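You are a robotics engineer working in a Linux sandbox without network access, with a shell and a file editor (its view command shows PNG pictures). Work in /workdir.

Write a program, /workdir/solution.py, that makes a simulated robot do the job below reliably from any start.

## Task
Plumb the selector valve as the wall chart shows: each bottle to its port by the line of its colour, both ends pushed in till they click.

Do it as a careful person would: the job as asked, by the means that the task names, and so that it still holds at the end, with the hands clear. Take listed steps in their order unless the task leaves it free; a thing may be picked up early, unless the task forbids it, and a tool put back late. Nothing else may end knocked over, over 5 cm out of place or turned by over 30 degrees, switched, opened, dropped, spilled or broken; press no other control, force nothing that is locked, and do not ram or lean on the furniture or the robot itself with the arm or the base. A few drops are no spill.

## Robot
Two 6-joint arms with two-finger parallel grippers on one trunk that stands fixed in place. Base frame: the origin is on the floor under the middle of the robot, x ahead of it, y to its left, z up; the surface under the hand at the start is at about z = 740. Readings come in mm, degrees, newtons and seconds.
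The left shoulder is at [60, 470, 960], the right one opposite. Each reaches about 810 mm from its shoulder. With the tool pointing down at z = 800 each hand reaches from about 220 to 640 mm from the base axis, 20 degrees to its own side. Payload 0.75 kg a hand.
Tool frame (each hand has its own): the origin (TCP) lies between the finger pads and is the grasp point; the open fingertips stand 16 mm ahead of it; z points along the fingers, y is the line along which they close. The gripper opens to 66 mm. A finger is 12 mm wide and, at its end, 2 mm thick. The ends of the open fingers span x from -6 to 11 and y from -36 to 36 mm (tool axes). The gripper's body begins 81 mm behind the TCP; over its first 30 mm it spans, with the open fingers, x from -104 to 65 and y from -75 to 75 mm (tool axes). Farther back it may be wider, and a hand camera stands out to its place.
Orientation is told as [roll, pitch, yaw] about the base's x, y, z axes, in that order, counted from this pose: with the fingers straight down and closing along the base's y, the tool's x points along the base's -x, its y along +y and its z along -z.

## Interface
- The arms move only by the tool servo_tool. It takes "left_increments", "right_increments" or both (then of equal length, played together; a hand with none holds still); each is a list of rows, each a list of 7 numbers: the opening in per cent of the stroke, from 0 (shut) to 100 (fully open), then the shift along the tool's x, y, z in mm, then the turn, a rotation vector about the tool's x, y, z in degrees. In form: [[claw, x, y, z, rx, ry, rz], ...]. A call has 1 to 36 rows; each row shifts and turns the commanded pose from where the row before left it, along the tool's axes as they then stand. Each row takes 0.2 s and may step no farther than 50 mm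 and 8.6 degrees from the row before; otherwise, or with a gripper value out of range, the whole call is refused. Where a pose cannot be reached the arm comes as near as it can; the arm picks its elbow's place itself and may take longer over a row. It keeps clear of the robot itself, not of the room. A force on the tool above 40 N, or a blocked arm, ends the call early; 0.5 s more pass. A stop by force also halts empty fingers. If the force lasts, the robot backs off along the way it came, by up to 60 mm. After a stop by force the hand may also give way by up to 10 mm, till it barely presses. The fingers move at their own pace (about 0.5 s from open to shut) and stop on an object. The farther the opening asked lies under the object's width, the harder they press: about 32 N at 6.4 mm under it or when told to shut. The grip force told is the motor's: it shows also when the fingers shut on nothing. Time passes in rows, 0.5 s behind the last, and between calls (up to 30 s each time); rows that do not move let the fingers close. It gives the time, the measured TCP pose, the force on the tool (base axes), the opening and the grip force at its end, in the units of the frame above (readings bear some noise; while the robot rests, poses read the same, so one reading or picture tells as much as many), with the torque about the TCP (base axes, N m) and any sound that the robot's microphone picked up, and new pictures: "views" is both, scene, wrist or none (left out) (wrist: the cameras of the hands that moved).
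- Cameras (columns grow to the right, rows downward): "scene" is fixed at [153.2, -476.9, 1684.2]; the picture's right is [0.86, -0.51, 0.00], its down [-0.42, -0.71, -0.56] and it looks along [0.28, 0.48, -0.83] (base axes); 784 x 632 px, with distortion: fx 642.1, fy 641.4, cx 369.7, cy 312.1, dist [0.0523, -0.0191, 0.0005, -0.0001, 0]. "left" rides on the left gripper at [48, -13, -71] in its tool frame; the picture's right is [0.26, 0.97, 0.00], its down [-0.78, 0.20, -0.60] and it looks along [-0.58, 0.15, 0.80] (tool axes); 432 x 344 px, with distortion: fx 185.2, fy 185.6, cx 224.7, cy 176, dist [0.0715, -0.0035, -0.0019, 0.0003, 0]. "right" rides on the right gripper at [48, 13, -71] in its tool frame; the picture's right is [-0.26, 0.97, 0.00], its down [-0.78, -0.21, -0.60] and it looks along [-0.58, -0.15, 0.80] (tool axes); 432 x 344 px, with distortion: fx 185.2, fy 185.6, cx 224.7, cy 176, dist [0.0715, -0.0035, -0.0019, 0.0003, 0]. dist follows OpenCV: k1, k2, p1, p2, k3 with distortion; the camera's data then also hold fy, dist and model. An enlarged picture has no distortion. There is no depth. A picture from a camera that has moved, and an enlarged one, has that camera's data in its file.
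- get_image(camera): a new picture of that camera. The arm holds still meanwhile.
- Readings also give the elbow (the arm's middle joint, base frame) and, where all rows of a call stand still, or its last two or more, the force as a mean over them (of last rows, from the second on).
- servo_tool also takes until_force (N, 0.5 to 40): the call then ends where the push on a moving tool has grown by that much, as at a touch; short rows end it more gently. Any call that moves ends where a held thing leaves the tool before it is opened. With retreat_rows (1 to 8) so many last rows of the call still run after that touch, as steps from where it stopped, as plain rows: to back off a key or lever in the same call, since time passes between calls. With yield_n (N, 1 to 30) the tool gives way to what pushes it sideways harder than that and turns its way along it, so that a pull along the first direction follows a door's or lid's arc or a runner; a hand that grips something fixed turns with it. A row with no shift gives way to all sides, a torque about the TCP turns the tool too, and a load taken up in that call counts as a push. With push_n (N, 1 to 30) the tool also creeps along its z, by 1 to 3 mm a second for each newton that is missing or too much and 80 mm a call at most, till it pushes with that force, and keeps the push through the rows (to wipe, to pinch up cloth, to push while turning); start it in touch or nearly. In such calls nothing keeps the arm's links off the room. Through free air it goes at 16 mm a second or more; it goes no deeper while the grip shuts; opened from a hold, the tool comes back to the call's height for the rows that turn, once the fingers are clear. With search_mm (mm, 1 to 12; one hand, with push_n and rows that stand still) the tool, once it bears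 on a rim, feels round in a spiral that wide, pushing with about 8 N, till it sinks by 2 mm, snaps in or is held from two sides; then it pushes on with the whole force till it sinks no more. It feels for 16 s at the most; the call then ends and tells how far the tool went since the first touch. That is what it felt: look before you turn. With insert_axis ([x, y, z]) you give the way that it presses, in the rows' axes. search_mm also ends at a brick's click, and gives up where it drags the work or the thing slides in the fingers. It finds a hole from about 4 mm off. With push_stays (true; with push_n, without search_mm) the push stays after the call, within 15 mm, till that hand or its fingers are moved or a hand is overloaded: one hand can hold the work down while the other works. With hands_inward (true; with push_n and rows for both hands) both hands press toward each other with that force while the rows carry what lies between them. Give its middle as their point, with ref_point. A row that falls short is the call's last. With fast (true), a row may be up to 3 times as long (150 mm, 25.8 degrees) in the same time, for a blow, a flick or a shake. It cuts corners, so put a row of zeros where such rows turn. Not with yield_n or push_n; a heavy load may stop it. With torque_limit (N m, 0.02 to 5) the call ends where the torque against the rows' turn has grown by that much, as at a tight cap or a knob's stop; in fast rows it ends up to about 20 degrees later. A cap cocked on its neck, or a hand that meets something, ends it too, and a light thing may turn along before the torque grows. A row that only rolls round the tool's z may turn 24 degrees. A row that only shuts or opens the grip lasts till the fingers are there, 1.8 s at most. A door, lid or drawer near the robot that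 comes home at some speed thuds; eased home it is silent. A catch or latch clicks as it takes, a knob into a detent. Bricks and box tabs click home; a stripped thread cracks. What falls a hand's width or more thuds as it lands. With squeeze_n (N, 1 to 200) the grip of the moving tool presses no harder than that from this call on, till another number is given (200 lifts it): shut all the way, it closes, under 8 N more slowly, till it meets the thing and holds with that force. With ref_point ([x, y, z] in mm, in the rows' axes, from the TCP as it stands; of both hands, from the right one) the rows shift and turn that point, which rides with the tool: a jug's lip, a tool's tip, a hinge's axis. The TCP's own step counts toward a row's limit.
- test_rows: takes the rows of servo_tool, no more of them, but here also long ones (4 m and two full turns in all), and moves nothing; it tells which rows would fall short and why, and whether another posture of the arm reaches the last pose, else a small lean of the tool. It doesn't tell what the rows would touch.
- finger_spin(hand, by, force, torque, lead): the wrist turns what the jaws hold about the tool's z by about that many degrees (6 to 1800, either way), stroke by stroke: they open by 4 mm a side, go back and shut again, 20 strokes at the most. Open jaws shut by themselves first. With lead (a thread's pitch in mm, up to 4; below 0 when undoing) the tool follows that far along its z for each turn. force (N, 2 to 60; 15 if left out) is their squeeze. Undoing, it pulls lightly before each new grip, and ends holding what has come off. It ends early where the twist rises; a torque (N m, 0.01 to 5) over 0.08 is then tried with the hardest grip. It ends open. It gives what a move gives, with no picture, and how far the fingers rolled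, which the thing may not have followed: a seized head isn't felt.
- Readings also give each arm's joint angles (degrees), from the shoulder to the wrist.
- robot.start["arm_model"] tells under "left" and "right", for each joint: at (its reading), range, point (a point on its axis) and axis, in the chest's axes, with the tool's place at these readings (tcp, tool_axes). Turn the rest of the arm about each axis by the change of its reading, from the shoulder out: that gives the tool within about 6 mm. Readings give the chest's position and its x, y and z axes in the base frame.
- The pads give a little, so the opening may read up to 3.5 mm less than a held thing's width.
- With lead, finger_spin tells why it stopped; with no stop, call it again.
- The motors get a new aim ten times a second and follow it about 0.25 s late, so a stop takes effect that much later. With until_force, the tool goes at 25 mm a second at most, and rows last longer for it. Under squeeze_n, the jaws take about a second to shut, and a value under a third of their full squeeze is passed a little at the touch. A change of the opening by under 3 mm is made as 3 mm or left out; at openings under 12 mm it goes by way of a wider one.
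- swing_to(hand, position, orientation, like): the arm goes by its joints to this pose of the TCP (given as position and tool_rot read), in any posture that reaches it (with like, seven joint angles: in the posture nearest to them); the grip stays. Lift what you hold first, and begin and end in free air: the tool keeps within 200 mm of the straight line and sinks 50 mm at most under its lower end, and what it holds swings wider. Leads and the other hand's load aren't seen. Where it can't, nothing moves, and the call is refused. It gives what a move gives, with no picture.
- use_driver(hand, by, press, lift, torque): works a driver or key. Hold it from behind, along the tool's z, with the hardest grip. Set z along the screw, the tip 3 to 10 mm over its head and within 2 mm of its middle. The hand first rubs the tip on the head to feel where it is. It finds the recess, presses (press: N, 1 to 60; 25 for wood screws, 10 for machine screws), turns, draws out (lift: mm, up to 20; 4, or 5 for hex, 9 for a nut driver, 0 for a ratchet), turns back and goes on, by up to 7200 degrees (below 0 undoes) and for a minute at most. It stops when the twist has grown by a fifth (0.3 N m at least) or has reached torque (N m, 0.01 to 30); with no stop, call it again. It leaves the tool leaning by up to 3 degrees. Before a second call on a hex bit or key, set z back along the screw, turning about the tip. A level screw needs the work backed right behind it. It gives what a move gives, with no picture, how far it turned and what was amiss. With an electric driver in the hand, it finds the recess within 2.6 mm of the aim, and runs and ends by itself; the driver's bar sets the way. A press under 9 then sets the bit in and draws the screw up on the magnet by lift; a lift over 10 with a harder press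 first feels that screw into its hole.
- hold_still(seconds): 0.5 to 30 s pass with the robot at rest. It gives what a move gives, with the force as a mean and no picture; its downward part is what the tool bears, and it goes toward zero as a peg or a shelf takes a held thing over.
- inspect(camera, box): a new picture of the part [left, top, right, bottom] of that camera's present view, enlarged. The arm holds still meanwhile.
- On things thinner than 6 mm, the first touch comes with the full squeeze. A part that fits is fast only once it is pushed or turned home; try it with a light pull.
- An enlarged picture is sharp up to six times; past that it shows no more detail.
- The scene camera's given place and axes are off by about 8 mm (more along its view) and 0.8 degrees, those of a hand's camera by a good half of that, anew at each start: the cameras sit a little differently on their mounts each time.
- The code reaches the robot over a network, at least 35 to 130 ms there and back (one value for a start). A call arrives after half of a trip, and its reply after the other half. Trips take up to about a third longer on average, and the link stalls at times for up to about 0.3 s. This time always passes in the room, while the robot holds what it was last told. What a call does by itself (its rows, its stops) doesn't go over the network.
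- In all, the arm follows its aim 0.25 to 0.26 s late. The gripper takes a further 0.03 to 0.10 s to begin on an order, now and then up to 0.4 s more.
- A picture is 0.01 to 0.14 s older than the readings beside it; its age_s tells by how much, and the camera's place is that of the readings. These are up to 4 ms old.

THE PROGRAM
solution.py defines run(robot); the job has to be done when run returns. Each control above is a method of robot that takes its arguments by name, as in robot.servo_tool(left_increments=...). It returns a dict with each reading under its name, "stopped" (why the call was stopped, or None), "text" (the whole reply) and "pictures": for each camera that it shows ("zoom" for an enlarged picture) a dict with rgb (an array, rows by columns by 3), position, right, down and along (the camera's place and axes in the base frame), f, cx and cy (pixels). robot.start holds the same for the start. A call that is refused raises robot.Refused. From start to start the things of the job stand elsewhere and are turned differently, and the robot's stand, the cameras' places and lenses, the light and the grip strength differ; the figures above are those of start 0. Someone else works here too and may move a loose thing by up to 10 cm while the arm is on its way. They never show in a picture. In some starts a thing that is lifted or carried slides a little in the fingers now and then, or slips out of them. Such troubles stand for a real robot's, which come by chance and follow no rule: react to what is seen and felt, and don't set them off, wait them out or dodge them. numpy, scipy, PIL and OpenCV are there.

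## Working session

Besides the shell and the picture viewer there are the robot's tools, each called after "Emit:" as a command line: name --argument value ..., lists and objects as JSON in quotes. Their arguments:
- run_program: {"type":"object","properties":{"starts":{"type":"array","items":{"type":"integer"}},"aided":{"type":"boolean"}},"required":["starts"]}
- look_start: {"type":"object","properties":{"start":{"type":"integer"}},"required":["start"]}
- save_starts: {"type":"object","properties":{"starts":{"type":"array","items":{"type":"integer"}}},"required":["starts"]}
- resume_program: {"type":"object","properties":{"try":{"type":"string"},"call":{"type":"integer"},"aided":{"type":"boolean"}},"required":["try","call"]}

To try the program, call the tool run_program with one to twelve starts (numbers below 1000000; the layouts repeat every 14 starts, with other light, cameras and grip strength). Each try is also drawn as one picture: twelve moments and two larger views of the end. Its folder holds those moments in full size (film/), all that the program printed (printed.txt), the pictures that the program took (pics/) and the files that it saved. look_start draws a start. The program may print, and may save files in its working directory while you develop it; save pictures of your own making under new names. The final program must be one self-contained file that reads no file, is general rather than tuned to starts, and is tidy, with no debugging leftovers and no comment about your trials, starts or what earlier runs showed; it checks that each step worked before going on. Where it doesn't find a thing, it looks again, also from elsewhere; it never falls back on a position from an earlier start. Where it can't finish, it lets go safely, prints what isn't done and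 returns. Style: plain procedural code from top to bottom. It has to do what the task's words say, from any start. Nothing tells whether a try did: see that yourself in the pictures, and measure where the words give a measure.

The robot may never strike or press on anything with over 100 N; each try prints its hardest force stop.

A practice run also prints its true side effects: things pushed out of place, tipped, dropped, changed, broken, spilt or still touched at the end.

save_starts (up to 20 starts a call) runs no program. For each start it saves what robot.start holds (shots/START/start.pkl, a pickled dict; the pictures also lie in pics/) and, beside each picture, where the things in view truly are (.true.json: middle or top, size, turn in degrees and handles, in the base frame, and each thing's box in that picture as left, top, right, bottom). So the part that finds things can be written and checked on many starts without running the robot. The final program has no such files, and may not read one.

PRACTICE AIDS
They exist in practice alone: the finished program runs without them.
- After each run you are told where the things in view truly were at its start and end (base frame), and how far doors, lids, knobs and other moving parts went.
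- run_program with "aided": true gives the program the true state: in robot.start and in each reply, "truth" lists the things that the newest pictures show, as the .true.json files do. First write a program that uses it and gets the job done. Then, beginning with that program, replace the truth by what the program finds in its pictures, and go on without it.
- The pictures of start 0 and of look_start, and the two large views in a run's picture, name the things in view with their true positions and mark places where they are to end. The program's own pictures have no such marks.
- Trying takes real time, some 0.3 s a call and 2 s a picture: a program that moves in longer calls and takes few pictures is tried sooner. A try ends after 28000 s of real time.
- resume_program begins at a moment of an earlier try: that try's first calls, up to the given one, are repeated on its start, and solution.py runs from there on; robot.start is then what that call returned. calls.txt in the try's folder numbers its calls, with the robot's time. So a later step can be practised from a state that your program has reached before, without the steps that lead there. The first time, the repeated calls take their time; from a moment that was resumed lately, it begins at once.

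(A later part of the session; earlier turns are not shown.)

```bash
cd /workdir && sed -n 420,830p solution.py
```

```text
        guesses.append((likeness.max(), poses[likeness.argmax()]))
    apart = []
    for likeness, pose in sorted(guesses, key=lambda guess: -guess[0]):
        if likeness > 1.0 and all(np.linalg.norm(pose[0] - kept[0]) > 18 for kept in apart):
            apart.append(pose)
    return apart


# ---------------------------------------------------------------- the faces of the station and the valve

def face_axes(yaw):
    """The axes of an upright face whose sockets lead in along this heading."""
    return turn([0, 0, yaw]) @ np.array([[0.0, 0, -1], [-1, 0, 0], [0, 1, 0]])


def socket_place(kind, index):
    return np.array([(index - 2) * FACES[kind]["pitch"], 0.0, 0.0])


def mark_place(kind, index, name):
    return socket_place(kind, index) + [*MARK_PLACE[name], 0.0]


def digit_scores(mask):
    """How much an upright blob looks like each of the digits 1 to 5."""
    left, top, width, height = cv2.boundingRect(mask)
    patch = cv2.getRectSubPix(mask.astype(np.float32), (max(int(0.8 * height), 2), height),
                              (left + (width - 1) / 2, top + (height - 1) / 2))
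    small = cv2.resize(patch, (8, 10), interpolation=cv2.INTER_AREA)
    return np.array([cv2.matchTemplate(small, glyph, cv2.TM_CCOEFF_NORMED)[0, 0] for glyph in GLYPHS])


def print_mask(image, size):
    """Light print of about this size in pixels on a dark ground; the edge lies at half its contrast."""
    grey = cv2.GaussianBlur(image.min(2), (0, 0), 0.6)
    window = np.ones((int(size) | 1,) * 2)
    ground = cv2.morphologyEx(grey, cv2.MORPH_OPEN, window)
    peak = cv2.dilate(grey - ground, window)
    return ((peak > 0.6 * ground + 12) & (grey - ground > 0.5 * peak)).astype(np.uint8)


def mark_blobs(image, kind, size):
    """Blobs that may be marks, as (name, middle, filled mask, box)."""
    if kind == "station":
        masks = {colour: colour_mask(image, colour, 0.25, int(size / 2) | 3, 0.4) for colour in HUES}
        masks = {colour: cv2.morphologyEx(mask, cv2.MORPH_CLOSE, disc(size / 3)) for colour, mask in masks.items()}
    else:
        masks = {None: print_mask(image, size)}
    for name, mask in masks.items():
        count, labels, stats, _ = cv2.connectedComponentsWithStats(mask)
        for label in range(1, count):
            left, top, width, height, area = stats[label]
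            if area < 10 or max(width, height) < 0.6 * size:
                continue
            blob = np.pad((labels[top:top + height, left:left + width] == label).astype(np.uint8), height)
            if name:
                cv2.fillConvexPoly(blob, cv2.convexHull(cv2.findNonZero(blob)), 1)
            middle = cv2.findNonZero(blob)[:, 0].mean(0) + [left - height, top - height]
            yield name, middle, blob, (width, height)


def find_marks(image, grid, kind, scale, slack):
    """The whole marks in a flattened face, as (name, place)."""
    wide, high = FACES[kind]["mark_size"]
    marks = []
    for name, middle, blob, size in mark_blobs(image, kind, 10 * scale):
        width, height = np.array(size) / scale
        if name:
            filled = blob.sum() / scale ** 2 / wide / high
            whole = abs(width - wide) < 2 + slack * wide and abs(filled - 1) < 0.12 + 2 * slack
        else:
            scores = digit_scores(blob)
            name = int(scores.argmax()) + 1
            whole = (abs(height - high) < 1.5 + 1.5 * slack * high and abs(width - wide) < 3 + slack * high
                     and scores.max() > 0.8 - 2 * slack)
        if whole:
            marks.append((name, grid[0, 0] + middle * [1, -1] / scale))
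    return marks


def find_sockets(image, grid, kind, scale, close=False):
    """Round holes in a flattened face, as (likeness, place), the best first.

    From close by, the valve's glossy face mirrors the hand, so that only the thin light ring round a port stands out.
    """
    reach = int(5.5 * scale)
    radius = np.hypot(*np.mgrid[-reach:reach + 1, -reach:reach + 1]) / scale
    grey = cv2.GaussianBlur(image.mean(2), (0, 0), 0.25 * scale)
    radii, shades = (3.0, 3.8), (-1.0, -0.4) if kind == "station" else (-0.6, 1.0)
    if close and kind == "valve":
        grey, radii, shades = cv2.morphologyEx(grey, cv2.MORPH_TOPHAT, disc(scale)), (3.3, 4.0), (0.0, 4.0)
    shape = np.select([radius < limit for limit in radii], shades, 0).astype(np.float32)
    shape = cv2.GaussianBlur(shape, (0, 0), (0.2 if close else 0.45) * scale)
    distinct = cv2.matchTemplate(grey, shape, cv2.TM_CCOEFF) > 3 * scale ** 2
    score = cv2.matchTemplate(grey, shape, cv2.TM_CCOEFF_NORMED) * distinct
    tops = np.argwhere((score > (0.8 if kind == "station" else 0.6)) & (score == cv2.dilate(score, disc(3 * scale))))
    found = [(score[row, column], grid[row + reach, column + reach] + peak_offset(score, row, column) * [1, -1] / scale)
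             for row, column in tops]
    return sorted(found, key=lambda socket: -socket[0])


def match_face(kind, names, marks, sockets, slack):
    """The largest set of (model place, seen place) that agree on one shift, turn and scale of a flattened face."""
    named = [(complex(*mark_place(kind, names.index(name), name)[:2]), complex(*at)) for name, at in marks if name in names]
    holes = [(complex(*socket_place(kind, index)[:2]), complex(*at)) for index in range(5) for at in sockets]
    pairs = np.array(named + holes)
    best, most = [], 0
    for (model, seen), (other_model, other_seen) in product(named, pairs):
        if abs(other_model - model) < 20:
            continue
        factor = (other_seen - seen) / (other_model - model)
        if abs(factor - 1) > 0.05 + slack:
            continue
        reach = pairs[:, 0] - model
        off = np.abs(seen + factor * reach - pairs[:, 1]) / (1.5 + slack * (10 + 0.1 * np.abs(reach)))
        chosen = {pairs[i, 0]: i for i in np.argsort(-off) if off[i] < 1}
        if len(chosen) - off[list(chosen.values())].mean() > most:
            best, most = pairs[list(chosen.values())], len(chosen) - off[list(chosen.values())].mean()
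    return [np.array([[place.real, place.imag, 0.0] for place in pair]) for pair in best]


def fit_face(view, kind, names, guess, spread):
    """The pose of a face as this view shows it, with the points that tell it and their pixels; or None.

    names are its marks from left to right.  spread tells how far the guess may be off, along and about the
    base's axes; the more of the pose is open, the more points it takes.
    """
    scale, face = 3.0, guess
    half = FACES[kind]["width"] / 2
    upright = face_axes(heading(-guess[1][:, 2]))
    near, any_height = spread[0] < 10, spread[2] > 10
    for slack in (0.03, 0.0) if near else (0.2, 0.06, 0.0):
        margin = 10 + 200 * slack
        image, grid = flatten(view, face, (-half - margin, half + margin), (-margin, 40 + margin), scale)
        sockets = [at for _, at in find_sockets(image, grid, kind, scale)[:10]]
        pairs = match_face(kind, names, find_marks(image, grid, kind, scale, slack), sockets, slack)
        if len(pairs) < (3 if near else 4):
            return None
        models, places = np.array(pairs).transpose(1, 0, 2)
        seen = project(view, placed(face, places))
        maybe_cut = 15 * slack * (models[:, 1:2] > 0) * (kind == "station")
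        noise = np.maximum((0.15 + maybe_cut) * pixels_per_mm(view, face[0]), 0.2)

        def moved(change):
            return guess[0] + change[:3], turn(change[3:]) @ upright

        def residuals(change):
            return np.r_[((project(view, placed(moved(change), models)) - seen) / noise).ravel(), change / spread]

        fit = least_squares(residuals, least_squares(residuals, np.zeros(6)).x, loss="soft_l1")
        face = moved(fit.x)
    good = np.abs(fit.fun[:-6]).reshape(-1, 2).max(1) < 3
    if good.sum() < (3 if near else 4) or not near and np.ptp(models[good, 0]) < 80:
        return None
    if any_height and (good.sum() < 5 or (models[good, 1] == 0).sum() < 2):
        return None
    return face, models[good], seen[good]


def calibrate(arm, face):
    """Find the arm's errors and the face's pose that explain all its sightings of that face."""
    yaw = heading(-face[1][:, 2])
    scales = [pixels_per_mm(view, face[0]) for view, _, _ in arm.sightings]

    def moved(change):
        return face[0] + change[9:12], face_axes(yaw + change[12])

    def residuals(change):
        errors = arm.errors + change[:9]
        parts = [errors / ERROR_SPREAD]
        for (view, models, seen), scale in zip(arm.sightings, scales):
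            view.pose = eye_pose(arm, view.angles, errors)
            off = (project(view, placed(moved(change), models)) - seen) / scale
            parts += [off.mean(0) / 0.6, (off - off.mean(0)).ravel() / 0.25]
        return np.concatenate(parts)

    fit = least_squares(residuals, np.zeros(13), loss="soft_l1", f_scale=2.0)
    arm.errors = arm.errors + fit.x[:9]
    return moved(fit.x), np.sqrt(np.mean(fit.fun ** 2))


def face_guesses(view, kind, names):
    """Rows of evenly spaced marks at the right height, as (names from left to right, pose), the best first."""
    blobs = [(name, middle) for name, middle, _, size in mark_blobs(view.image, kind, 7) if max(size) < 110]
    if len(blobs) < 3:
        return []
    pixels = np.array([middle for _, middle in blobs])
    directions = rays(view, pixels)
    pitch = FACES[kind]["pitch"]
    rise = MARK_PLACE["red" if kind == "station" else 3][1]
    drop = view.pose[0][2] - TABLE - SOCKET_HEIGHT - rise
    spots = directions / np.maximum(-directions[:, 2:], 1e-3)
    guesses = []
    for a, b in permutations(np.nonzero(directions[:, 2] < -0.15)[0], 2):
        along = spots[b] - spots[a]
        for first, last in ((0, 4), (0, 3), (1, 4), (0, 2), (2, 4))[:5 if names else 1]:
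            depth = (last - first) * pitch / np.linalg.norm(along)
            if abs(depth - drop) > 20 + 0.25 * drop or abs(heading(along) + 90) > 60:
                continue
            row = view.pose[0] + depth * spots[a] + np.outer(np.arange(5) - first, unit(along) * pitch)
            apart = np.linalg.norm(project(view, row)[:, None] - pixels, axis=2) / pixels_per_mm(view, row[2])
            hits = apart.min(1) < (21 if kind == "station" else 13)
            seen = [blobs[i][0] for i in apart.argmin(1)] if kind == "station" else [1, 2, 3, 4, 5]
            if names:
                hits &= [found == name for found, name in zip(seen, names)]
            if hits.sum() >= 3 if names else hits.all() and len(set(seen)) == 5:
                guesses.append((hits.sum() - abs(depth - drop) / 50, names or seen,
                                (row[2] - rise * UP, face_axes(heading(along) + 90))))
    return [guess[1:] for guess in sorted(guesses, key=lambda guess: -guess[0])]


# ---------------------------------------------------------------- the wall chart

def chart_badges(view):
    """The number badge at the right end of each coloured line of the chart, as colour: (digit scores, place)."""
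    wall = np.array([750.0, 0.0, 0.0]), face_axes(0.0)
    image, grid = flatten(view, wall, (-750, 750), (TABLE + 60, 1500), 1.0)
    badges = {}
    for colour in HUES:
        mask = cv2.morphologyEx(colour_mask(image, colour, 0.2, 5, 0.4), cv2.MORPH_CLOSE, np.ones((3, 9)))
        _, labels, stats, _ = cv2.connectedComponentsWithStats(mask)
        for label in np.nonzero(stats[1:, 2] > 150)[0] + 1:
            left, _, width, _, _ = stats[label]
            right, reach = left + width, int(0.13 * width)
            row = int(np.nonzero(labels[:, right - 10:right] == label)[0].mean())
            patch = image[max(row - reach, 0):row + reach, right - reach:right + 2 * reach]
            for _, middle, blob, (_, height) in mark_blobs(patch, "valve", 0.04 * width):
                if abs(middle[1] - reach) < 0.3 * height and 0.06 < height / width < 0.13:
                    scores = digit_scores(blob)
                    if colour not in badges or scores.max() > badges[colour][0].max():
                        badges[colour] = scores, placed(wall, [*grid[row, right - 1], 0.0])
    return badges


def chart_ports(badges):
    """The port of each colour, if the badges show five different numbers beyond doubt."""
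    ports = {colour: int(scores.argmax()) + 1 for colour, (scores, _) in badges.items()
             if scores.max() > max(0.7, np.sort(scores)[-2] + 0.08)}
    return ports if len(set(ports.values())) == len(HUES) else None


# ---------------------------------------------------------------- moving

def steps_needed(start, end, step):
    return int(np.ceil(max(np.linalg.norm(end[0] - start[0]) / step,
                           np.linalg.norm(turn_vector(end[1] @ start[1].T)) / min(5.5, step / 2), 1)))


def between(start, end, count):
    """Evenly spaced poses that lead straight from one pose to another."""
    rotation = turn_vector(end[1] @ start[1].T)
    return [(start[0] + (end[0] - start[0]) * share, turn(rotation * share) @ start[1])
            for share in np.arange(1, count + 1) / count]


def call(cell, control, **arguments):
    """Use one of the robot's moving controls, and keep what it reads and hears."""
    try:
        reply = getattr(cell.robot, control)(**arguments)
    except cell.robot.Refused as refusal:
        raise Trouble(f"a move was refused: {refusal}")
    for arm in cell.arms.values():
        take_reading(arm, reply)
    cell.heard += str(reply.get("heard") or "")
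    return reply


def drive(cell, commands, fast=False):
    """Send commanded poses for one or both hands as rows; gives why they were not all reached, or None."""
    reach = 3 if fast else 1
    for first in range(0, max(map(len, commands.values())), 36):
        rows = {}
        for hand, poses in commands.items():
            arm = cell.arms[hand]
            rows[hand + "_increments"] = []
            for pose in poses[first:first + 36]:
                shift, axes = chain(inverse(arm.aim), pose)
                step = np.r_[shift, turn_vector(axes)]
                step /= max(np.linalg.norm(step[:3]) / (49 * reach), np.linalg.norm(step[3:]) / (8.5 * reach), 1.0)
                rows[hand + "_increments"].append([arm.claw, *step.tolist()])
                arm.aim = chain(arm.aim, (step[:3], turn(step[3:])))
        reply = call(cell, "servo_tool", **rows, fast=fast)
        if reply["stopped"] or "out of reach" in reply["text"]:
            for arm in (cell.arms[hand] for hand in commands):
                arm.aim = forward(arm, arm.angles + play_at(arm, arm.angles).mean(0))[0]
            return reply["stopped"] or "out of reach"
    return None


def lag_of(arm):
    """How far each joint trails its command."""
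    commanded = solve(arm, arm.aim, arm.angles)
    return np.zeros(6) if commanded is None else commanded - arm.angles


def play_at(arm, angles):
    """How far the joints trail when turning down and up; the shoulder trails the more the farther it is lowered."""
    return arm.play - np.outer([0.022, 0.0], [0, angles[1], 0, 0, 0, 0])


def commands_for(arm, poses):
    """Commands that lead the tool through these poses although each joint trails, and the joints' last steps."""
    angles, commands = arm.angles, []
    lag = np.clip(lag_of(arm), *(play_at(arm, angles) + [[-0.6], [0.6]]))
    for pose in poses:
        wanted = solve(arm, pose, angles + arm.errors[:6])
        if wanted is None:
            raise Trouble(f"the {arm.hand} hand cannot reach {np.round(pose[0])}")
        change, angles = wanted - arm.errors[:6] - angles, wanted - arm.errors[:6]
        down, up = play_at(arm, angles)
        needed = np.where(change > 0, np.maximum(lag, up), np.minimum(lag, down))
        lag = lag + np.clip(np.abs(change) * len(poses) / [0.08, 0.12, 0.12, 0.25, 0.25, 0.4], 0, 1) ** 2 * (needed - lag)
        commands.append(forward(arm, angles + lag)[0])
    return commands, change


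def move(cell, goals, step=25.0):
    """Move one or both hands straight to their goals, and learn from it how far the joints trail."""
    arms = [cell.arms[hand] for hand in goals]
    count = max(steps_needed(tool_pose(arm), goals[arm.hand], step) for arm in arms)
    plans = {arm.hand: commands_for(arm, between(tool_pose(arm), goals[arm.hand], count)) for arm in arms}
    hindrance = drive(cell, {hand: commands + 2 * commands[-1:] for hand, (commands, _) in plans.items()})
    if hindrance:
        raise Trouble(f"a move ended early: {hindrance}")
    for arm in arms:
        if miss(tool_pose(arm), goals[arm.hand])[0] > 22:
            raise Trouble(f"something holds the {arm.hand} hand back")
        change, surplus = plans[arm.hand][1], lag_of(arm) - play_at(arm, arm.angles)
        learnt = arm.play + 0.25 * surplus * [change < -0.15, change > 0.15]
        arm.play = np.clip(learnt, PLAY - 0.6, PLAY + 0.6)


def swing_to(cell, hand, pose):
    """Go to a pose by the joints, after which the arm's command is known exactly."""
    arm = cell.arms[hand]
    angles = usual_angles(arm, pose)
    angles = angles + play_at(arm, angles).mean(0)
    aim = forward(arm, angles)[0]
    orientation = Rotation.from_matrix(aim[1] @ TOOL_DOWN).as_euler("xyz", degrees=True)
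    call(cell, "swing_to", hand=hand, position=aim[0].tolist(), orientation=orientation.tolist(),
         like=np.insert(angles, 2, 0.0).tolist())
    arm.aim = aim


def miss(pose, goal):
    """How far a pose is from a goal, in mm and in degrees."""
    return np.linalg.norm(goal[0] - pose[0]), np.linalg.norm(turn_vector(goal[1] @ pose[1].T))


def settle(cell, hand, goal, within, step=15.0):
    """Bring a hand to a pose, correcting by its readings."""
    for _ in range(6):
        distance, angle = miss(tool_pose(cell.arms[hand]), goal)
        if distance < within and angle < 0.5 + 0.5 * within:
            return
        move(cell, {hand: goal}, step)


def pressing(arm, pose, force):
    """The command for a pose close by, with each joint wound up by its share of a force on the work."""
    wanted = solve(arm, pose, arm.angles + arm.errors[:6])
    if wanted is None:
        raise Trouble(f"the {arm.hand} hand cannot reach {np.round(pose[0])}")
    wind_up = np.degrees(force @ forward(arm, wanted)[1][:3]) / 1000 / STIFFNESS
    wanted = wanted - arm.errors[:6]
    down, up = play_at(arm, wanted)
    way = np.clip((wanted - arm.angles) / [0.04, 0.04, 0.06, 0.1, 0.1, 0.2], -1, 1)
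    return forward(arm, wanted + (up + down) / 2 + way * (up - down) / 2 + wind_up)[0]


def press(cell, hand, pose, force):
    arm = cell.arms[hand]
    command = pressing(arm, pose, force)
    return drive(cell, {hand: between(arm.aim, command, max(2, steps_needed(arm.aim, command, 15))) + [command]})


def set_claw(cell, hand, claw):
    arm = cell.arms[hand]
    arm.claw = claw
    drive(cell, {hand: [arm.aim] * 4})


def box_distance(points, low, high):
    """How far the nearest of these points is from a box; below zero inside it."""
    beyond = np.maximum(np.subtract(low, points), np.subtract(points, high))
    return (np.linalg.norm(np.maximum(beyond, 0), axis=1) + np.minimum(beyond.max(1), 0)).min()


def clearance(cell, points):
    """How far the nearest of these points is from the station and the valve."""
    return min((box_distance(placed(inverse(face), points), *box) for hand, face in cell.faces.items()
                for box in FACES[FACE_OF[hand]]["boxes"]), default=np.inf)


def room(cell, pose):
    """How far a gripper is from the station, the valve and the robot's own stand."""
    return min(clearance(cell, placed(pose, HULL)), box_distance(placed(pose, BULK), *STAND))


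def usual_angles(arm, pose):
    """What the joints read at a pose in the arm's usual posture, or None."""
    angles = solve(arm, pose, [45, 35, 80, 0, 60, 45 + SIDE[arm.hand] * heading(-pose[1][:, 0])])
    return None if angles is None else angles - arm.errors[:6]


def freedom(arm, pose):
    """How many degrees the joints keep from their limits and from awkward postures; below zero out of reach."""
    angles = usual_angles(arm, pose)
    if angles is None:
        return -90.0
    to_limits = min((angles - arm.limits[:, 0]).min(), (arm.limits[:, 1] - angles).min())
```

```bash
cd /workdir && sed -n 830,1220p solution.py
```

```text
    to_limits = min((angles - arm.limits[:, 0]).min(), (arm.limits[:, 1] - angles).min())
    return min(to_limits, angles[2] - 15, 2 * (angles[4] - 10), angles[5] + 55)


def ease(cell, hand, pose):
    """The lesser of a pose's room in mm and its joints' freedom in degrees."""
    return min(room(cell, pose), freedom(cell.arms[hand], pose))


def route(cell, hand, goal, detour):
    """The stops of a hand's way to a goal with this detour, or None where that way is not clear."""
    start = tool_pose(cell.arms[hand])
    needed = min(20.0, room(cell, start) - 3, room(cell, goal) - 3)
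    stops = [(start[0] + detour, start[1]), (goal[0] + detour, goal[1]), goal] if any(detour) else [goal]
    poses = [pose for a, b in zip([start] + stops, stops) for pose in between(a, b, steps_needed(a, b, 20))]
    return stops if all(room(cell, pose) > needed and freedom(cell.arms[hand], pose) > 0 for pose in poses) else None


def travel(cell, goals, step=25.0):
    """Move one or both hands to their goals, round whatever is in the way."""
    for detour in ((0, 0, 0), (0, 0, 40), (-30, 0, 15), (30, 0, 30), (-60, 0, 30), (0, 0, 90), (-100, 0, 50)):
        routes = [route(cell, hand, goal, detour) for hand, goal in goals.items()]
        if all(routes):
            for stops in zip(*routes):
                move(cell, dict(zip(goals, stops)), step)
            return
    raise Trouble(f"there is no clear way for the {' and '.join(goals)} hand")


# ---------------------------------------------------------------- looking

def snap(cell, camera):
    return make_view(cell, camera, cell.robot.get_image(camera=camera)["pictures"][camera])


def zoom(cell, camera, points, margin=8.0):
    """An enlarged view of these points, with so many mm round them."""
    whole = SimpleNamespace(**vars(cell.lenses[camera]))
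    if camera in HANDS:
        arm = cell.arms[camera]
        whole.pose = eye_pose(arm, arm.angles, arm.errors)
    pixels = project(whole, points)
    size = np.array(whole.image.shape[1::-1], float)
    pad = margin * pixels_per_mm(whole, np.mean(points, axis=0))
    low, high = np.clip(pixels.min(0) - pad, 0, size), np.clip(pixels.max(0) + pad, 0, size)
    half = size / 2 * np.clip(((high - low) / size).max(), 1 / 6, 1)
    middle = np.clip((low + high) / 2, half, size - half)
    box = [int(round(value)) for value in (*(middle - half), *(middle + half))]
    return make_view(cell, camera, cell.robot.inspect(camera=camera, box=box)["pictures"]["zoom"])


def new_cell(robot):
    """All that is known of the robot and its work.  tried and seated hold the lines' ends as (hand, colour)."""
    pictures = robot.start["pictures"]
    cell = SimpleNamespace(robot=robot, arms={hand: new_arm(robot.start, hand) for hand in HANDS},
                           white={camera: white_point(picture) for camera, picture in pictures.items()},
                           faces={}, names={"right": [1, 2, 3, 4, 5]}, ports={}, seated=set(), tried=set(),
                           shoved=dict.fromkeys(HANDS, 0.0), heard="")
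    cell.lenses = {camera: make_view(cell, camera, picture) for camera, picture in pictures.items()}
    return cell


# ---------------------------------------------------------------- getting to know the workplace

# Where a hand looks for its face from, as x, y outwards, z, heading outwards and tilt.
SEARCHES = ((340, 150, 950, 0, 35), (340, 130, 950, 0, 55), (340, 200, 950, -15, 55), (290, 60, 950, 15, 55),
            (370, 150, 960, -15, 35), (340, 220, 930, 0, 35), (330, 80, 930, 0, 35), (290, 200, 950, 0, 55))
# Where it then looks at it from, as a place in the face's frame, heading, tilt and lean.
SURVEYS = ((0, 70, 130, 0, 20, 10), (-90, 75, 85, -10, 28, 0), (-80, 120, 75, 10, 32, 25),
           (90, 120, 120, -10, 18, 0), (90, 75, 85, 10, 28, 25), (0, 90, 70, 0, 35, -5))
SPARE_SURVEYS = ((-50, 125, 70, 15, 30, 0), (50, 125, 70, -15, 30, 15), (0, 110, 130, 15, 30, 15))


def rest_pose(hand):
    return np.array([280.0, 260.0 * SIDE[hand], 940.0]), tool_axes(45.0 * SIDE[hand], 0.0)


def find_fingertips(cell, hand):
    """Learn where a hand's camera truly sits from the fingertips that it sees against the table."""
    arm = cell.arms[hand]
    for x, y, yaw in ((300, 150, 0), (330, 220, 30), (270, 120, -20), (340, 260, 0), (360, 130, 20)):
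        move(cell, {hand: (np.array([x, y * SIDE[hand], 960.0]), tool_axes(yaw * SIDE[hand], 0.0))})
        corners = placed(tool_pose(arm), [TIP - [0, arm.gap / 2, 0], TIP + [0, arm.gap / 2, 0]])
        shift = fingertip_shift(zoom(cell, hand, corners, 26), arm.gap)
        if shift is not None:
            arm.camera_shift = arm.camera_shift + shift
            return
    raise Trouble(f"the {hand} hand's camera does not show its fingertips")


def read_chart(cell):
    """The valve port that the wall chart gives for each colour."""
    for camera, y in (("scene", 0), ("right", 100), ("left", 100), ("right", 220), ("left", 220)):
        if camera in HANDS:
            move(cell, {camera: (np.array([360.0, y * SIDE[camera], 1030.0]), tool_axes(0.0, 45.0))})
        badges = chart_badges(snap(cell, camera))
        if badges:
            spots = np.array([spot for _, spot in badges.values()])
            closer = chart_badges(zoom(cell, camera, np.r_[spots, spots + [0, 250, 0]], 90))
            badges = dict(sorted([*badges.items(), *closer.items()], key=lambda item: item[1][0].max()))
        if camera in HANDS:
            move(cell, {camera: rest_pose(camera)})
        ports = chart_ports(badges)
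        if ports:
            return ports
    raise Trouble("the wall chart cannot be read")


def face_view(cell, hand, face, margin):
    half = FACES[FACE_OF[hand]]["width"] / 2
    return zoom(cell, hand, placed(face, list(product((-half, half), (-8, 42), [0]))), margin)


def sight_face(cell, hand, names, guess):
    """Look closely at a hand's face; gives its pose and the sighting, or None."""
    view = face_view(cell, hand, guess, 22)
    fit = fit_face(view, FACE_OF[hand], names, guess, FACE_UNKNOWN)
    view.image = None
    return fit and (fit[0], (view, *fit[1:]))


def search_face(cell, hand):
    """Find the station or the valve from afar, and the order of its marks."""
    kind = FACE_OF[hand]
    for x, y, z, yaw, tilt in SEARCHES:
        travel(cell, {hand: (np.array([x, y * SIDE[hand], z], float), tool_axes(yaw * SIDE[hand], tilt))})
        ahead = [[x_ahead, y_ahead * SIDE[hand], TABLE + 50] for x_ahead in (430, 590) for y_ahead in (y - 150, y + 150)]
        for look in (lambda: snap(cell, hand), lambda: zoom(cell, hand, np.array(ahead, float))):
            for names, guess in face_guesses(look(), kind, cell.names.get(hand))[:3]:
                found = sight_face(cell, hand, names, guess)
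                if found:
                    cell.names[hand] = names
                    return found
    raise Trouble(f"the {kind} is not to be seen")


def survey(cell, hand):
    """Look at a hand's face from several sides, to learn both its pose and the errors of that arm."""
    arm = cell.arms[hand]
    for most_misfit in (1.6, 2.0, 2.6):
        face, sighting = search_face(cell, hand)
        arm.sightings = [sighting]
        cell.faces[hand], misfit = calibrate(arm, face)
        for number, (right, up, out, yaw, tilt, lean) in enumerate(SURVEYS + SPARE_SURVEYS):
            face = cell.faces[hand]
            pose = placed(face, [right, up, out]), tool_axes(heading(-face[1][:, 2]) + yaw, tilt, -lean * SIDE[hand])
            if ease(cell, hand, pose) < 12 or number >= len(SURVEYS) and len(arm.sightings) >= 6:
                continue
            travel(cell, {hand: pose})
            found = sight_face(cell, hand, cell.names[hand], face)
            if found:
                arm.sightings.append(found[1])
                cell.faces[hand], misfit = calibrate(arm, face)
        marks_seen = {x for _, models, _ in arm.sightings for x, y, _ in models if y > 0}
        if hand == "left" and len(marks_seen) < len(HUES):
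            del cell.names[hand]
        elif len(arm.sightings) >= 4 and misfit < most_misfit:
            return
    raise Trouble(f"the views of the {FACE_OF[hand]} do not agree")


def keep_face(cell, hand, face):
    """Remember where on the table a face has been moved to."""
    cell.faces[hand] = np.r_[face[0][:2], cell.faces[hand][0][2]], face_axes(heading(-face[1][:, 2]))


def check_face(cell, hand):
    """A hand's face as it is seen from where the hand is, or None.  It may have been moved, so that pose is kept."""
    kind, names, known = FACE_OF[hand], cell.names[hand], cell.faces[hand]
    view = face_view(cell, hand, known, 12)
    near, far = (fit_face(view, kind, names, known, spread) for spread in (FACE_KNOWN, FACE_MOVED))
    if not near and not far:
        for _, guess in face_guesses(snap(cell, hand), kind, names)[:3]:
            guess = np.r_[guess[0][:2], known[0][2]], guess[1]
            far = far or fit_face(face_view(cell, hand, guess, 22), kind, names, guess, FACE_MOVED)
    fit = far if far and (not near or len(far[1]) > len(near[1])) else near
    if not fit:
        return None
    if len(fit[1]) > 3:
        keep_face(cell, hand, fit[0])
    return fit[0][0], face_axes(heading(-fit[0][1][:, 2]))


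def view_face(cell, hand):
    """Take an empty hand to one place after another from which it sees its whole face; yields the face as seen."""
    cell.arms[hand].claw = 100.0
    seen = False
    for right, up, out, tilt in ((0, 125, 70, 25), (-50, 135, 80, 25), (50, 135, 80, 25), (0, 110, 130, 25)):
        face = cell.faces[hand]
        poses = [(placed(face, [right, up, out]), tool_axes(heading(-face[1][:, 2]), tilt, -lean * SIDE[hand]))
                 for lean in (0, 12, 25)]
        pose = max(poses, key=lambda pose: min(ease(cell, hand, pose), 25.0))
        if ease(cell, hand, pose) > 12:
            travel(cell, {hand: pose})
            face = check_face(cell, hand)
            if face:
                seen = True
                yield face
    if not seen:
        keep_face(cell, hand, search_face(cell, hand)[0])
        yield check_face(cell, hand) or cell.faces[hand]


# ---------------------------------------------------------------- finding plugs

# How far a plug may be from where it is thought to be: along the line of sight, then along and about its axes.
LEVEL_SPREAD = np.array([16, 6, 6, 4, 3, 3, 14.0])
PROPPED_SPREAD = np.array([16, 6, 6, 4, 15, 18, 14.0])
LYING_SPREAD = np.array([8, 4, 4, 2, 3, 3, 7.0])
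HELD_SPREAD = np.array([2, 2.5, 0.7, 2.5, 2, 12, 1.5])
STANDING_SPREAD = np.array([1.0, 3.5, 0.7, 0.7, 15, 2, 2])
GOOD_FIT = 1.5
FAIR_FIT = 1.3                          # enough where the fingers or a socket tell that the plug is there

# Where a hand looks over the table from, as x, y outwards, z, heading outwards and tilt.
SCANS = ((300, 160, 950, 60, -30), (260, 260, 950, 0, -30), (340, 260, 950, 90, -30), (260, 180, 920, -30, -15),
         (340, 20, 960, 60, -30), (420, 140, 960, 90, -30), (300, 80, 920, 0, -15))


def other(hand):
    return HANDS[1 - HANDS.index(hand)]


def socket_index(cell, hand, colour):
    return cell.names[hand].index(colour if hand == "left" else cell.ports[colour])


def socket_of(cell, hand, colour, face=None):
    """The frame of the socket for this hand's end of a line."""
    return chain(face or cell.faces[hand], (socket_place(FACE_OF[hand], socket_index(cell, hand, colour)), np.eye(3)))


def plug_at(socket, lean, place):
    """The pose of a plug that points square at a socket, with its pin's end at a place in the socket's frame."""
    return placed(socket, np.add(place, [0, 0, PIN_END])), turn([0, 0, heading(-socket[1][:, 2])]) @ turn([lean, 0, 0])


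def lying_level(cell, hand):
    return cell.faces[hand][0][2] - SOCKET_HEIGHT + PLUG_RADIUS - 2


def scan_pose(hand, scan):
    x, y, z, yaw, tilt = scan
    return np.array([x, y * SIDE[hand], z], float), tool_axes(yaw * SIDE[hand], tilt)


def refit(cell, hand, colour, plug, spread):
    """Look closely at a plug whose pose is roughly known; gives its pose and how well that fits."""
    return best_fit(zoom(cell, hand, placed(plug, PLUG_BOX), 2 + 1.5 * spread[1]), colour, [plug, plug], spread)


def lying_guesses(cell, hand, view, colour):
    """Where plugs of a colour seem to lie in full view on the open table close by, this hand's end first."""
    guesses = [guess for guess in plug_guesses(view, colour, lying_level(cell, hand))
               if in_view(view, placed(guess, [[-36, 0, 0], [36, 0, 0]])) and np.linalg.norm(guess[0] - view.pose[0]) < 480
               and clearance(cell, np.linspace(view.pose[0], guess[0], 30)) > 0]
    return sorted(guesses[:3], key=lambda guess: -SIDE[hand] * guess[0][1])


def other_lines(view, colour, level):
    """Points of the table that lines of the other colours cover."""
    covered = np.max([tint(view.image, name) for name in HUES if name != colour], axis=0)[::2, ::2] > 0.6
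    directions = rays(view, np.r_[[view.centre], 2 * np.argwhere(covered)[:, ::-1]])[1:]
    return view.pose[0] + directions * (level - view.pose[0][2]) / np.minimum(directions[:, 2:], -0.1)


def far_to_near(cell):
    """The colours in the order in which no line has to be carried over a loose one."""
    ahead = {colour: [] for colour in HUES}
    for hand in HANDS:
        missing = set(HUES)
        for scan in SCANS[:3]:
            if missing:
                travel(cell, {hand: scan_pose(hand, scan)})
                view = snap(cell, hand)
            for colour in sorted(missing):
                for place, _ in lying_guesses(cell, hand, view, colour)[:1]:
                    if SIDE[hand] * place[1] > 0:
                        ahead[colour].append(place[0])
                        missing.remove(colour)
        travel(cell, {hand: rest_pose(hand)})
    return sorted(HUES, key=lambda colour: -np.mean(ahead[colour] or [0.0]))


def line_shows(view, colour, plug):
    """Whether a line is seen to leave a plug's collar, which tells that end from the pin."""
    behind = placed(plug, list(product((COLLAR_END - 3, COLLAR_END - 5), (-1.5, 0, 1.5), [0])))
    return sample(tint(view.image, colour), project(view, [behind])).mean() > 0.3


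def find_lying(cell, hand, colour):
    """The pose of a loose plug on the table that is this hand's to take."""
    arm, partner = cell.arms[hand], cell.arms[other(hand)]
    both_loose = partner.held is None and (partner.hand, colour) not in cell.seated
    arm.claw = 100.0
    for pose in (scan_pose(hand, scan) for scan in SCANS):
        if ease(cell, hand, pose) < 15 or np.linalg.norm(pose[0] - tool_pose(partner)[0]) < 260:
            continue
        travel(cell, {hand: pose})
        view = snap(cell, hand)
        for guess in lying_guesses(cell, hand, view, colour):
            if both_loose and SIDE[hand] * guess[0][1] < -40 or np.linalg.norm(guess[0] - tool_pose(partner)[0]) < 60:
                continue
            both_ways = [guess, guess, (guess[0], turn([0, 0, 180]) @ guess[1])]
            closer = zoom(cell, hand, placed(guess, PLUG_BOX), 11)
            for spread in (LEVEL_SPREAD, PROPPED_SPREAD):
                plug, quality = best_fit(closer, colour, both_ways, spread)
                sure = quality > GOOD_FIT + (0.0 if line_shows(closer, colour, plug) else 0.15)
                if sure and -18 < plug[0][2] - lying_level(cell, hand) < 18 + PIN_END * abs(plug[1][2, 0]):
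                    arm.clutter = other_lines(view, colour, lying_level(cell, hand))
                    return plug
    raise Trouble(f"the {hand} hand finds no loose {colour} plug")


def hemmed_in(cell, hand, colour, plug):
    """Whether another line lies so close beside a plug that the fingers would catch it."""
    beside = placed(plug, list(product(range(-12, 11), (-13, -11, -9, 9, 11, 13), [-4])))
    view = zoom(cell, hand, beside)
    return any(sample(tint(view.image, name), project(view, [beside])).sum() > 4 for name in HUES if name != colour)


def standing_plug(cell, hand, colour, socket):
    """The pose of a plug of this colour that is seen in a socket, and how far it stands out from home; or None."""
    plug, quality = refit(cell, hand, colour, plug_at(socket, 0.0, (0, 0, HOME + 1)), STANDING_SPREAD)
    pin = placed(chain(inverse(socket), plug), [PIN_END, 0, 0])
    return (plug, pin[2] - HOME) if quality > FAIR_FIT and np.hypot(*pin[:2]) < 5 else None


def find_standing(cell, hand, colour):
    """The pose of a plug of this colour in any socket of a hand's face, or None."""
    for face in view_face(cell, hand):
        view = snap(cell, hand)
        colouring = tint(view.image, colour)
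        for index in range(5):
            socket = chain(face, (socket_place(FACE_OF[hand], index), np.eye(3)))
            body = placed(socket, np.linspace((0, 0, 10), (0, 0, 30), 8))
            found = sample(colouring, project(view, [body])).mean() > 0.5 and standing_plug(cell, hand, colour, socket)
            if found:
                return found[0]
    return None


def check_seats(cell, hand, colours):
    """Look which of these plugs stand home in their sockets, and keep account of them."""
    doubtful = set(colours)
    for face in view_face(cell, hand):
        for colour in sorted(doubtful):
            found = standing_plug(cell, hand, colour, socket_of(cell, hand, colour, face))
            if found and found[1] < 0.9:
                doubtful.remove(colour)
                cell.seated.add((hand, colour))
        if not doubtful:
            return
    cell.seated -= {(hand, colour) for colour in doubtful}
    print(f"not seen home in the {FACE_OF[hand]}:", ", ".join(sorted(doubtful)))


# ---------------------------------------------------------------- taking and laying down

def plainest_first(tilts, leans, skews):
    styles = product(tilts, leans, skews)
    return sorted(styles, key=lambda style: 0.5 * style[0] + abs(style[1]) + 0.7 * min(abs(style[2]), 30))


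# Ways to take a plug, as (tilt, lean, skew): those fit for pushing it in, and those that only serve to shift it.
WORKING_GRIPS = plainest_first((30, 38, 46), (0, -10, 10), (0, -10, 10))
SOCKET_GRIPS = plainest_first((30, 38), (0, -15, 15, -30, 30, -45, 45), (0,))
SHIFTING_GRIPS = plainest_first((5, 25, 45), (0, -12, 12, -24, 24, -32, 32), (0, -18, 18, 180))
TAIL = 45.0                             # how far behind a plug's middle its stiff line still follows its direction
OVER_A_LINE = 2.8                       # how much higher than usual the fingertips stay to pass over a line


def grip_pose(plug, style, up=0.0):
    """Where the tool takes a plug, or waits so many mm above that.  A slight slope of the plug is not followed."""
    tilt, lean, skew = style
    slope = np.degrees(np.arcsin(plug[1][2, 0]))
    frame = turn([0, 0, heading(plug[1][:, 0])]) @ turn([0, np.clip(slope, -7, 7) - slope, 0]) @ turn([0, 0, skew])
    axes, sideways = frame @ tool_axes(0.0, tilt, lean), np.sin(np.radians(lean))
    tip = [-6.0 - 0.4 * max(up - 12, 0), -up * sideways, up - 5.5 + 10 * abs(sideways)]
    return plug[0] + frame @ tip - axes @ TIP, axes


def grip_ease(cell, hand, plug, style):
    return min(ease(cell, hand, grip_pose(plug, style, up)) for up in (0, 55))


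def grip_style(cell, hand, plug, styles, least):
    """The plainest of these ways to take a plug that leaves the arm enough room, or None."""
    style = max(styles, key=lambda style: min(grip_ease(cell, hand, plug, style), 10.0))
    return style if grip_ease(cell, hand, plug, style) > least else None
```

```bash
cd /workdir && sed -n 1220,1600p solution.py
```

```text
def gripping(arm):
    return arm.claw == 0 and 10.0 < arm.gap < 14.8


def take(cell, hand, colour, plug, style, wary=False):
    """Come down on a plug, looking again at each stage, and shut the fingers on it; tells whether the grip is deep.

    A wary hand keeps its fingertips above a line that lies beside the plug.
    """
    arm = cell.arms[hand]
    arm.claw, higher = 50.0, 0.0
    travel(cell, {hand: grip_pose(plug, style, 55)})
    for up, claw, within in ((12, 50.0, 2.5), (0, 34.0, 1.3), (0, 34.0, 2.0)):
        plug, quality = refit(cell, hand, colour, plug, LYING_SPREAD * (0.5 if arm.claw < 50 else 1.0))
        if quality < FAIR_FIT:
            raise Trouble(f"the {colour} plug is not where it was")
        if wary and up and hemmed_in(cell, hand, colour, plug):
            higher = OVER_A_LINE
        arm.claw = claw
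        settle(cell, hand, grip_pose(plug, style, up + higher), within)
    if abs(style[1]) > 20:              # the lower finger rises as it closes, so the hand follows it down
        set_claw(cell, hand, 25.0)
        press(cell, hand, grip_pose(plug, style, higher - 3), -3 * UP)
    place, axes = chain(inverse(tool_pose(arm)), plug)
    set_claw(cell, hand, 0.0)
    if not gripping(arm):
        raise Trouble(f"the {hand} hand did not get the {colour} plug")
    along, across = unit(axes[:, 0] * [1, 0, 1]), np.array([0.0, -np.sign(axes[0, 0]), 0.0])
    arm.held = place * [1, 0, 1], np.array([along, across, np.cross(along, across)]).T
    return not higher


def check_hold(cell, hand, colour):
    """See how the plug sits in the fingers now."""
    arm = cell.arms[hand]
    for spread in (HELD_SPREAD, 2 * HELD_SPREAD, 3 * HELD_SPREAD):
        if not gripping(arm):
            break
        plug, quality = refit(cell, hand, colour, chain(tool_pose(arm), arm.held), spread)
        if quality > (GOOD_FIT if spread is HELD_SPREAD else FAIR_FIT):
            arm.held = chain(inverse(tool_pose(arm)), plug)
            return
    raise Trouble(f"the {hand} hand has lost hold of the {colour} plug")


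def draw_back(cell, hands, back, up):
    """Move the held plugs back along their line, so that it stays slack, and up."""
    goals = {}
    for hand in hands:
        arm = cell.arms[hand]
        position, axes = tool_pose(arm)
        goals[hand] = position + up * UP - back * (axes @ arm.held[1])[:, 0], axes
    move(cell, goals, 12 if up else 6)


def let_go(cell, hand):
    """Open the fingers a little and raise them off the plug."""
    arm = cell.arms[hand]
    arm.held = None
    set_claw(cell, hand, 34.0)
    position, axes = tool_pose(arm)
    move(cell, {hand: (position - 25 * axes[:, 2], axes)}, 10)
    homeward = unit(arm.points[1] - position) + UP
    move(cell, {hand: (position - 35 * axes[:, 2] + 22 * homeward, axes)}, 15)


def parking_pose(cell, hand, colour):
    """The tool's pose for laying the held plug down close by, clear of the other lines and easy to take again."""
    arm, partner = cell.arms[hand], cell.arms[other(hand)]
    position, axes = chain(tool_pose(arm), arm.held)
    axes = swing(axes[:, 0], axes[:, 0] * [1, 1, 0]) @ axes
    far_end = tool_pose(partner)[0] if partner.held else socket_of(cell, partner.hand, colour)[0]
    anchored = partner.held or (partner.hand, colour) in cell.seated
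    longest = max(360.0, np.linalg.norm(position - TAIL * axes[:, 0] - far_end))
    outermost = SIDE[hand] * cell.faces[hand][0][1] + FACES[FACE_OF[hand]]["width"] / 2 + 10
    options = []
    for x, y, yaw in product(range(-150, 151, 25), range(-150, 151, 25), range(-90, 91, 30)):
        place = np.array([position[0] + x, position[1] + y, lying_level(cell, hand)])
        turned = turn([0, 0, yaw]) @ axes
        taut = np.linalg.norm(place - TAIL * turned[:, 0] - far_end) > longest
        on_table = SIDE[hand] * place[1] < outermost and place[0] >= min(position[0], 280.0)
        if on_table and not (anchored and taut):
            crowding = 25 - np.linalg.norm(arm.clutter - place, axis=1).min(initial=25)
            options.append((np.linalg.norm([x, y, 1.5 * yaw]) + 8 * crowding, place, turned))
    best, most = None, 0.0
    for _, place, axes in sorted(options, key=lambda option: option[0]):
        pose = chain((place + 8 * UP, axes), inverse(arm.held))
        merit = min(room(cell, grip_pose((place, axes), WORKING_GRIPS[0])), clearance(cell, [place]) - 25)
        if merit > most:
            merit = min(merit, grip_ease(cell, hand, (place, axes), WORKING_GRIPS[0]), 10 + ease(cell, hand, pose))
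        if merit > most and ease(cell, hand, pose) > 3:
            best, most = pose, merit
        if most > 22:
            break
    if best is None:
        raise Trouble(f"the {hand} hand has nowhere to lay the {colour} plug")
    return best


def lay_down(cell, hand, colour):
    position, axes = parking_pose(cell, hand, colour)
    travel(cell, {hand: (position + 25 * UP, axes)}, 15)
    move(cell, {hand: (position, axes)}, 10)
    let_go(cell, hand)


def pick_up(cell, hand, colour):
    """Get a working grip on this hand's end of a line; a plug that lies awkwardly or hemmed in is shifted first."""
    plug = (hand, colour) in cell.tried and find_standing(cell, hand, colour)
    if plug:
        style = grip_style(cell, hand, plug, SOCKET_GRIPS, 2)
        if not style:
            raise Trouble(f"the {hand} hand has no room to take the {colour} plug out again")
        take(cell, hand, colour, plug, style)
        draw_back(cell, [hand], 30, 0)
        return
    partner = cell.arms[other(hand)]
    for attempt in range(4):
        plug = find_lying(cell, hand, colour)
        if partner.held and np.linalg.norm(plug[0] - tool_pose(partner)[0]) < 280:
            raise Trouble(f"the {colour} plugs lie too close together for both hands")
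        working = grip_style(cell, hand, plug, WORKING_GRIPS, 5)
        style = working or grip_style(cell, hand, plug, SHIFTING_GRIPS, 2)
        if not style:
            break
        if take(cell, hand, colour, plug, style, wary=attempt < 3) and working:
            return
        draw_back(cell, [hand], 5, 25)
        lay_down(cell, hand, colour)
    raise Trouble(f"the {hand} hand has no room to take the {colour} plug")


def drag_line(cell, hand):
    """Pull a line some way over the table by its held end, which draws the loose end out of its corner; then slacken it."""
    position, axes = tool_pose(cell.arms[hand])
    for share in (1.0, 0.7, 0.4):
        x = position[0] + share * (400 - position[0])
        taut, slack = ((np.array([x, position[1] + share * out * SIDE[hand], TABLE + 70]), axes) for out in (55, -15))
        if min(ease(cell, hand, taut), ease(cell, hand, slack)) > 10:
            draw_back(cell, [hand], 0, 20)
            for goal in (taut, slack):
                travel(cell, {hand: goal}, 12)
            return


# ---------------------------------------------------------------- pushing a plug in

LOOKOUTS = ((0.4, 100, 50), (0.9, 115, 80), (0.0, 115, 65))     # share of the way to the face's middle, up, out
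PUSHES = (0, 2, 3.5, 5, 6.5, 8, 9.5, 11, 12.5, 14, 16, 18, 21, 24, 28, 32, 36)
MOST_SHOVE = 45.0                       # how far pushes that do not click may slide a box in all


def socket_pose(arm, socket, lean, place):
    return chain(plug_at(socket, lean, place), inverse(arm.held))


def pin_place(arm, socket):
    return placed(chain(inverse(socket), chain(tool_pose(arm), arm.held)), [PIN_END, 0, 0])


def easiest_lean(cell, hand, socket, places):
    """How far the hand leans sideways to hold its plug at these places with the most ease."""
    arm = cell.arms[hand]

    def leeway(lean):
        poses = [socket_pose(arm, socket, lean, place) for place in places]
        return min(min(freedom(arm, pose), 5 + clearance(cell, placed(pose, BULK))) for pose in poses)

    lean = max(-SIDE[hand] * np.arange(-10, 46, 5), key=lambda lean: min(leeway(lean), 20.0) - 0.3 * abs(lean))
    if leeway(lean) < 2:
        raise Trouble(f"the {hand} hand has no room at its socket")
    return lean


def lookout_pose(cell, hand, colour, lookout):
    """A pose over a socket from which the hand sees the face past the plug that it holds."""
    socket = socket_of(cell, hand, colour)
    place = np.array(lookout) * [placed(inverse(socket), cell.faces[hand][0])[0], 1, 1]
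    return socket_pose(cell.arms[hand], socket, easiest_lean(cell, hand, socket, [place]), place)


def carry(cell, hand, colour):
    """Bring a hand's plug over its socket; the other hand keeps its end out of the way with the line slack."""
    goals = {hand: lookout_pose(cell, hand, colour, LOOKOUTS[0])}
    partner = cell.arms[other(hand)]
    if partner.held:
        work = placed(socket_of(cell, hand, colour), [0, 50, 40])
        socket = socket_of(cell, partner.hand, colour)
        poses = [socket_pose(partner, socket, 0.0, (right, 70, out)) for right in range(-260, 261, 20) for out in (80, 130)]
        goals[partner.hand] = min((pose for pose in poses if SIDE[hand] * (work - pose[0])[1] > 0), key=lambda pose: (
            abs(np.linalg.norm(pose[0] - work) - 340) + 10 * max(20 - ease(cell, partner.hand, pose), 0)))
    travel(cell, goals, 15)


def sight_socket(cell, hand, colour):
    """The frame of the socket for the held plug, as it is seen now."""
    for lookout in LOOKOUTS:
        pose = lookout_pose(cell, hand, colour, lookout)
        if miss(tool_pose(cell.arms[hand]), pose)[0] > 15:
            travel(cell, {hand: pose}, 15)
        face = check_face(cell, hand)
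        if face:
            return socket_of(cell, hand, colour, face)
    raise Trouble(f"the {FACE_OF[hand]} is not to be seen where it stood")


def aiming_place(arm, lean, aside):
    """Where the pin waits in front of a socket so that the camera sees the hole over the plug and between the fingers."""
    out = 16.0
    eye, peephole = placed(inverse(arm.held), [arm.mount[0] + arm.camera_shift, PEEPHOLE])
    through, over = (eye + sight * (PIN_END + out - eye[0]) / sight[0]
                     for sight in (peephole - eye, [PLUG_HALF, 0, PLUG_RADIUS] - eye))
    _, left, up = turn([lean, 0, 0]) @ [0.0, -through[1], min(0.0, -11.0 - over[2])]
    return aside - left, up, out


def aim_at_hole(cell, hand, colour, socket, lean):
    """The socket's frame, shifted across the line of sight to where its hole is seen from close by; or None."""
    arm = cell.arms[hand]
    for aside in (0, 4 * SIDE[hand], -4 * SIDE[hand]):
        move(cell, {hand: socket_pose(arm, socket, lean, aiming_place(arm, lean, aside))}, 8)
        check_hold(cell, hand, colour)
        view = zoom(cell, hand, [socket[0]], 15)
        holes = find_sockets(*flatten(view, socket, (-12, 12), (-12, 12), 4.0), FACE_OF[hand], 4.0, close=True)
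        if holes:
            shift = socket[1][:, :2] @ holes[0][1]
            sight = unit(socket[0] + shift - view.pose[0])
            return socket[0] + shift - sight * (shift @ sight), socket[1]
    return None


def push_home(cell, hand, socket, lean):
    """Feel the pin into the hole and push it home, a little harder each time; tells whether it clicked.

    The hand tends to ride up, which jams the pin, so it is held down a little.  The firm pushes are short,
    since a lasting one would slide the box over the table.
    """
    arm, inward = cell.arms[hand], -socket[1][:, 2]
    cell.heard = ""
    pin = pin_place(arm, socket)
    for force in PUSHES:
        near, far = (socket_pose(arm, socket, lean, (0, 0, pin[2] - stroke)) for stroke in (1.5, 4.0))
        down = -UP * np.clip(2 + pin[1], 0, 4) * (pin[2] < -1.5)
        if pin[2] < -3.5 or force > 10:
            push, rest = pressing(arm, far, (force + 3) * inward + down), pressing(arm, near, 0.6 * force * inward + down)
            hindrance = drive(cell, {hand: [push, rest, rest]}, fast=True)
        else:
            hindrance = press(cell, hand, near, force * inward + down)
        pin = pin_place(arm, socket)
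        if hindrance or "snap" in cell.heard or pin[2] < HOME - 4 or np.hypot(*pin[:2]) > 4.5:
            break
    press(cell, hand, socket_pose(arm, socket, lean, (0, 0, pin[2])), np.zeros(3))
    return "snap" in cell.heard and "pop" not in cell.heard


def plug_in(cell, hand, colour):
    """Push the held plug into its socket till it clicks, let go and see that it stays.

    Only when the hole does not show from close by, time after time, does it go by the view of the whole face.
    """
    arm = cell.arms[hand]
    for attempt in range(4):
        socket = sight_socket(cell, hand, colour)
        check_hold(cell, hand, colour)
        if not -14 < placed(inverse(arm.held), TIP)[0] < 2:
            raise Trouble(f"the {colour} plug has slid too far in the {hand} hand")
        lean = easiest_lean(cell, hand, socket, [(0, 0, HOME), (0, 30, 24)])
        travel(cell, {hand: socket_pose(arm, socket, lean, (0, 30, 24))}, 15)
        hole = aim_at_hole(cell, hand, colour, socket, lean)
        if hole or attempt == 2:
            socket = hole or socket
            for out in (8, 3):
                move(cell, {hand: socket_pose(arm, socket, lean, (0, 0, out))}, 4)
            cell.tried.add((hand, colour))
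            if push_home(cell, hand, socket, lean):
                let_go(cell, hand)
                check_seats(cell, hand, [colour])
                return
            pin = pin_place(arm, socket)
            cell.shoved[hand] += max(HOME / 2 - pin[2], 0.0)
            move(cell, {hand: socket_pose(arm, socket, lean, (*pin[:2], 16))}, 6)
            if cell.shoved[hand] > MOST_SHOVE:
                raise Trouble(f"more pushing would shove the {FACE_OF[hand]} out of place")
    raise Trouble(f"the {colour} plug does not click into the {FACE_OF[hand]}")


# ---------------------------------------------------------------- the job

def worked(step, *arguments):
    """Carry out a step and tell whether it worked."""
    try:
        step(*arguments)
    except (Trouble, ValueError, cv2.error) as trouble:
        print(trouble)
        return False
    return True


def withdraw(cell, hand, colour):
    """Lay down what a hand holds, and take it to its place of rest."""
    arm = cell.arms[hand]
    if arm.held and gripping(arm):
        worked(lay_down, cell, hand, colour)
    if arm.claw < 100:
        worked(let_go, cell, hand)
    arm.claw = 100.0
    worked(travel, cell, {hand: rest_pose(hand)})
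    worked(swing_to, cell, hand, rest_pose(hand))


def open_ends(cell, colour):
    return [hand for hand in HANDS if (hand, colour) not in cell.seated]


def holders(cell):
    return [hand for hand in HANDS if cell.arms[hand].held]


def take_line(cell, colour):
    """Take up the open ends of a line, both at once if that can be done."""
    for attempt, hand in product(range(4), open_ends(cell, colour)):
        if hand in holders(cell):
            continue
        if attempt >= 2 and holders(cell):
            worked(drag_line, cell, other(hand))
        if not worked(pick_up, cell, hand, colour):
            withdraw(cell, hand, colour)
    if holders(cell):
        draw_back(cell, holders(cell), 25, 60)
    for hand in holders(cell):
        if not worked(check_hold, cell, hand, colour):
            withdraw(cell, hand, colour)


def plumb(cell, colour):
    """Plug in the open ends of a line.  An end that is lost or will not go in is taken up anew."""
    for _ in range(4):
        if not open_ends(cell, colour) or max(cell.shoved.values()) > MOST_SHOVE:
            return
        worked(take_line, cell, colour)
        if not holders(cell):
            return
        for hand in holders(cell):
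            if worked(carry, cell, hand, colour):
                worked(plug_in, cell, hand, colour)
            withdraw(cell, hand, colour)


def prepare(cell):
    """Read the chart, and find the station and the valve."""
    for hand in HANDS:
        swing_to(cell, hand, rest_pose(hand))
    cell.ports = read_chart(cell)
    for hand in HANDS:
        find_fingertips(cell, hand)
        survey(cell, hand)
        travel(cell, {hand: rest_pose(hand)})


def plumb_all(cell):
    prepare(cell)
    order = far_to_near(cell)
    for _ in range(3):
        for colour in order:
            plumb(cell, colour)
        for hand in HANDS:
            worked(check_seats, cell, hand, [colour for colour in order if (hand, colour) in cell.tried])
            withdraw(cell, hand, None)
        if len(cell.seated) == 2 * len(HUES):
            return


def run(robot):
    cell = new_cell(robot)
    if not worked(plumb_all, cell):
        for hand in HANDS:
            withdraw(cell, hand, None)
    missing = [f"{colour} at the {FACE_OF[hand]}" for colour in HUES for hand in open_ends(cell, colour)]
    print("not done: " + ", ".join(missing) if missing else "all five lines are plugged in at both ends")
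```

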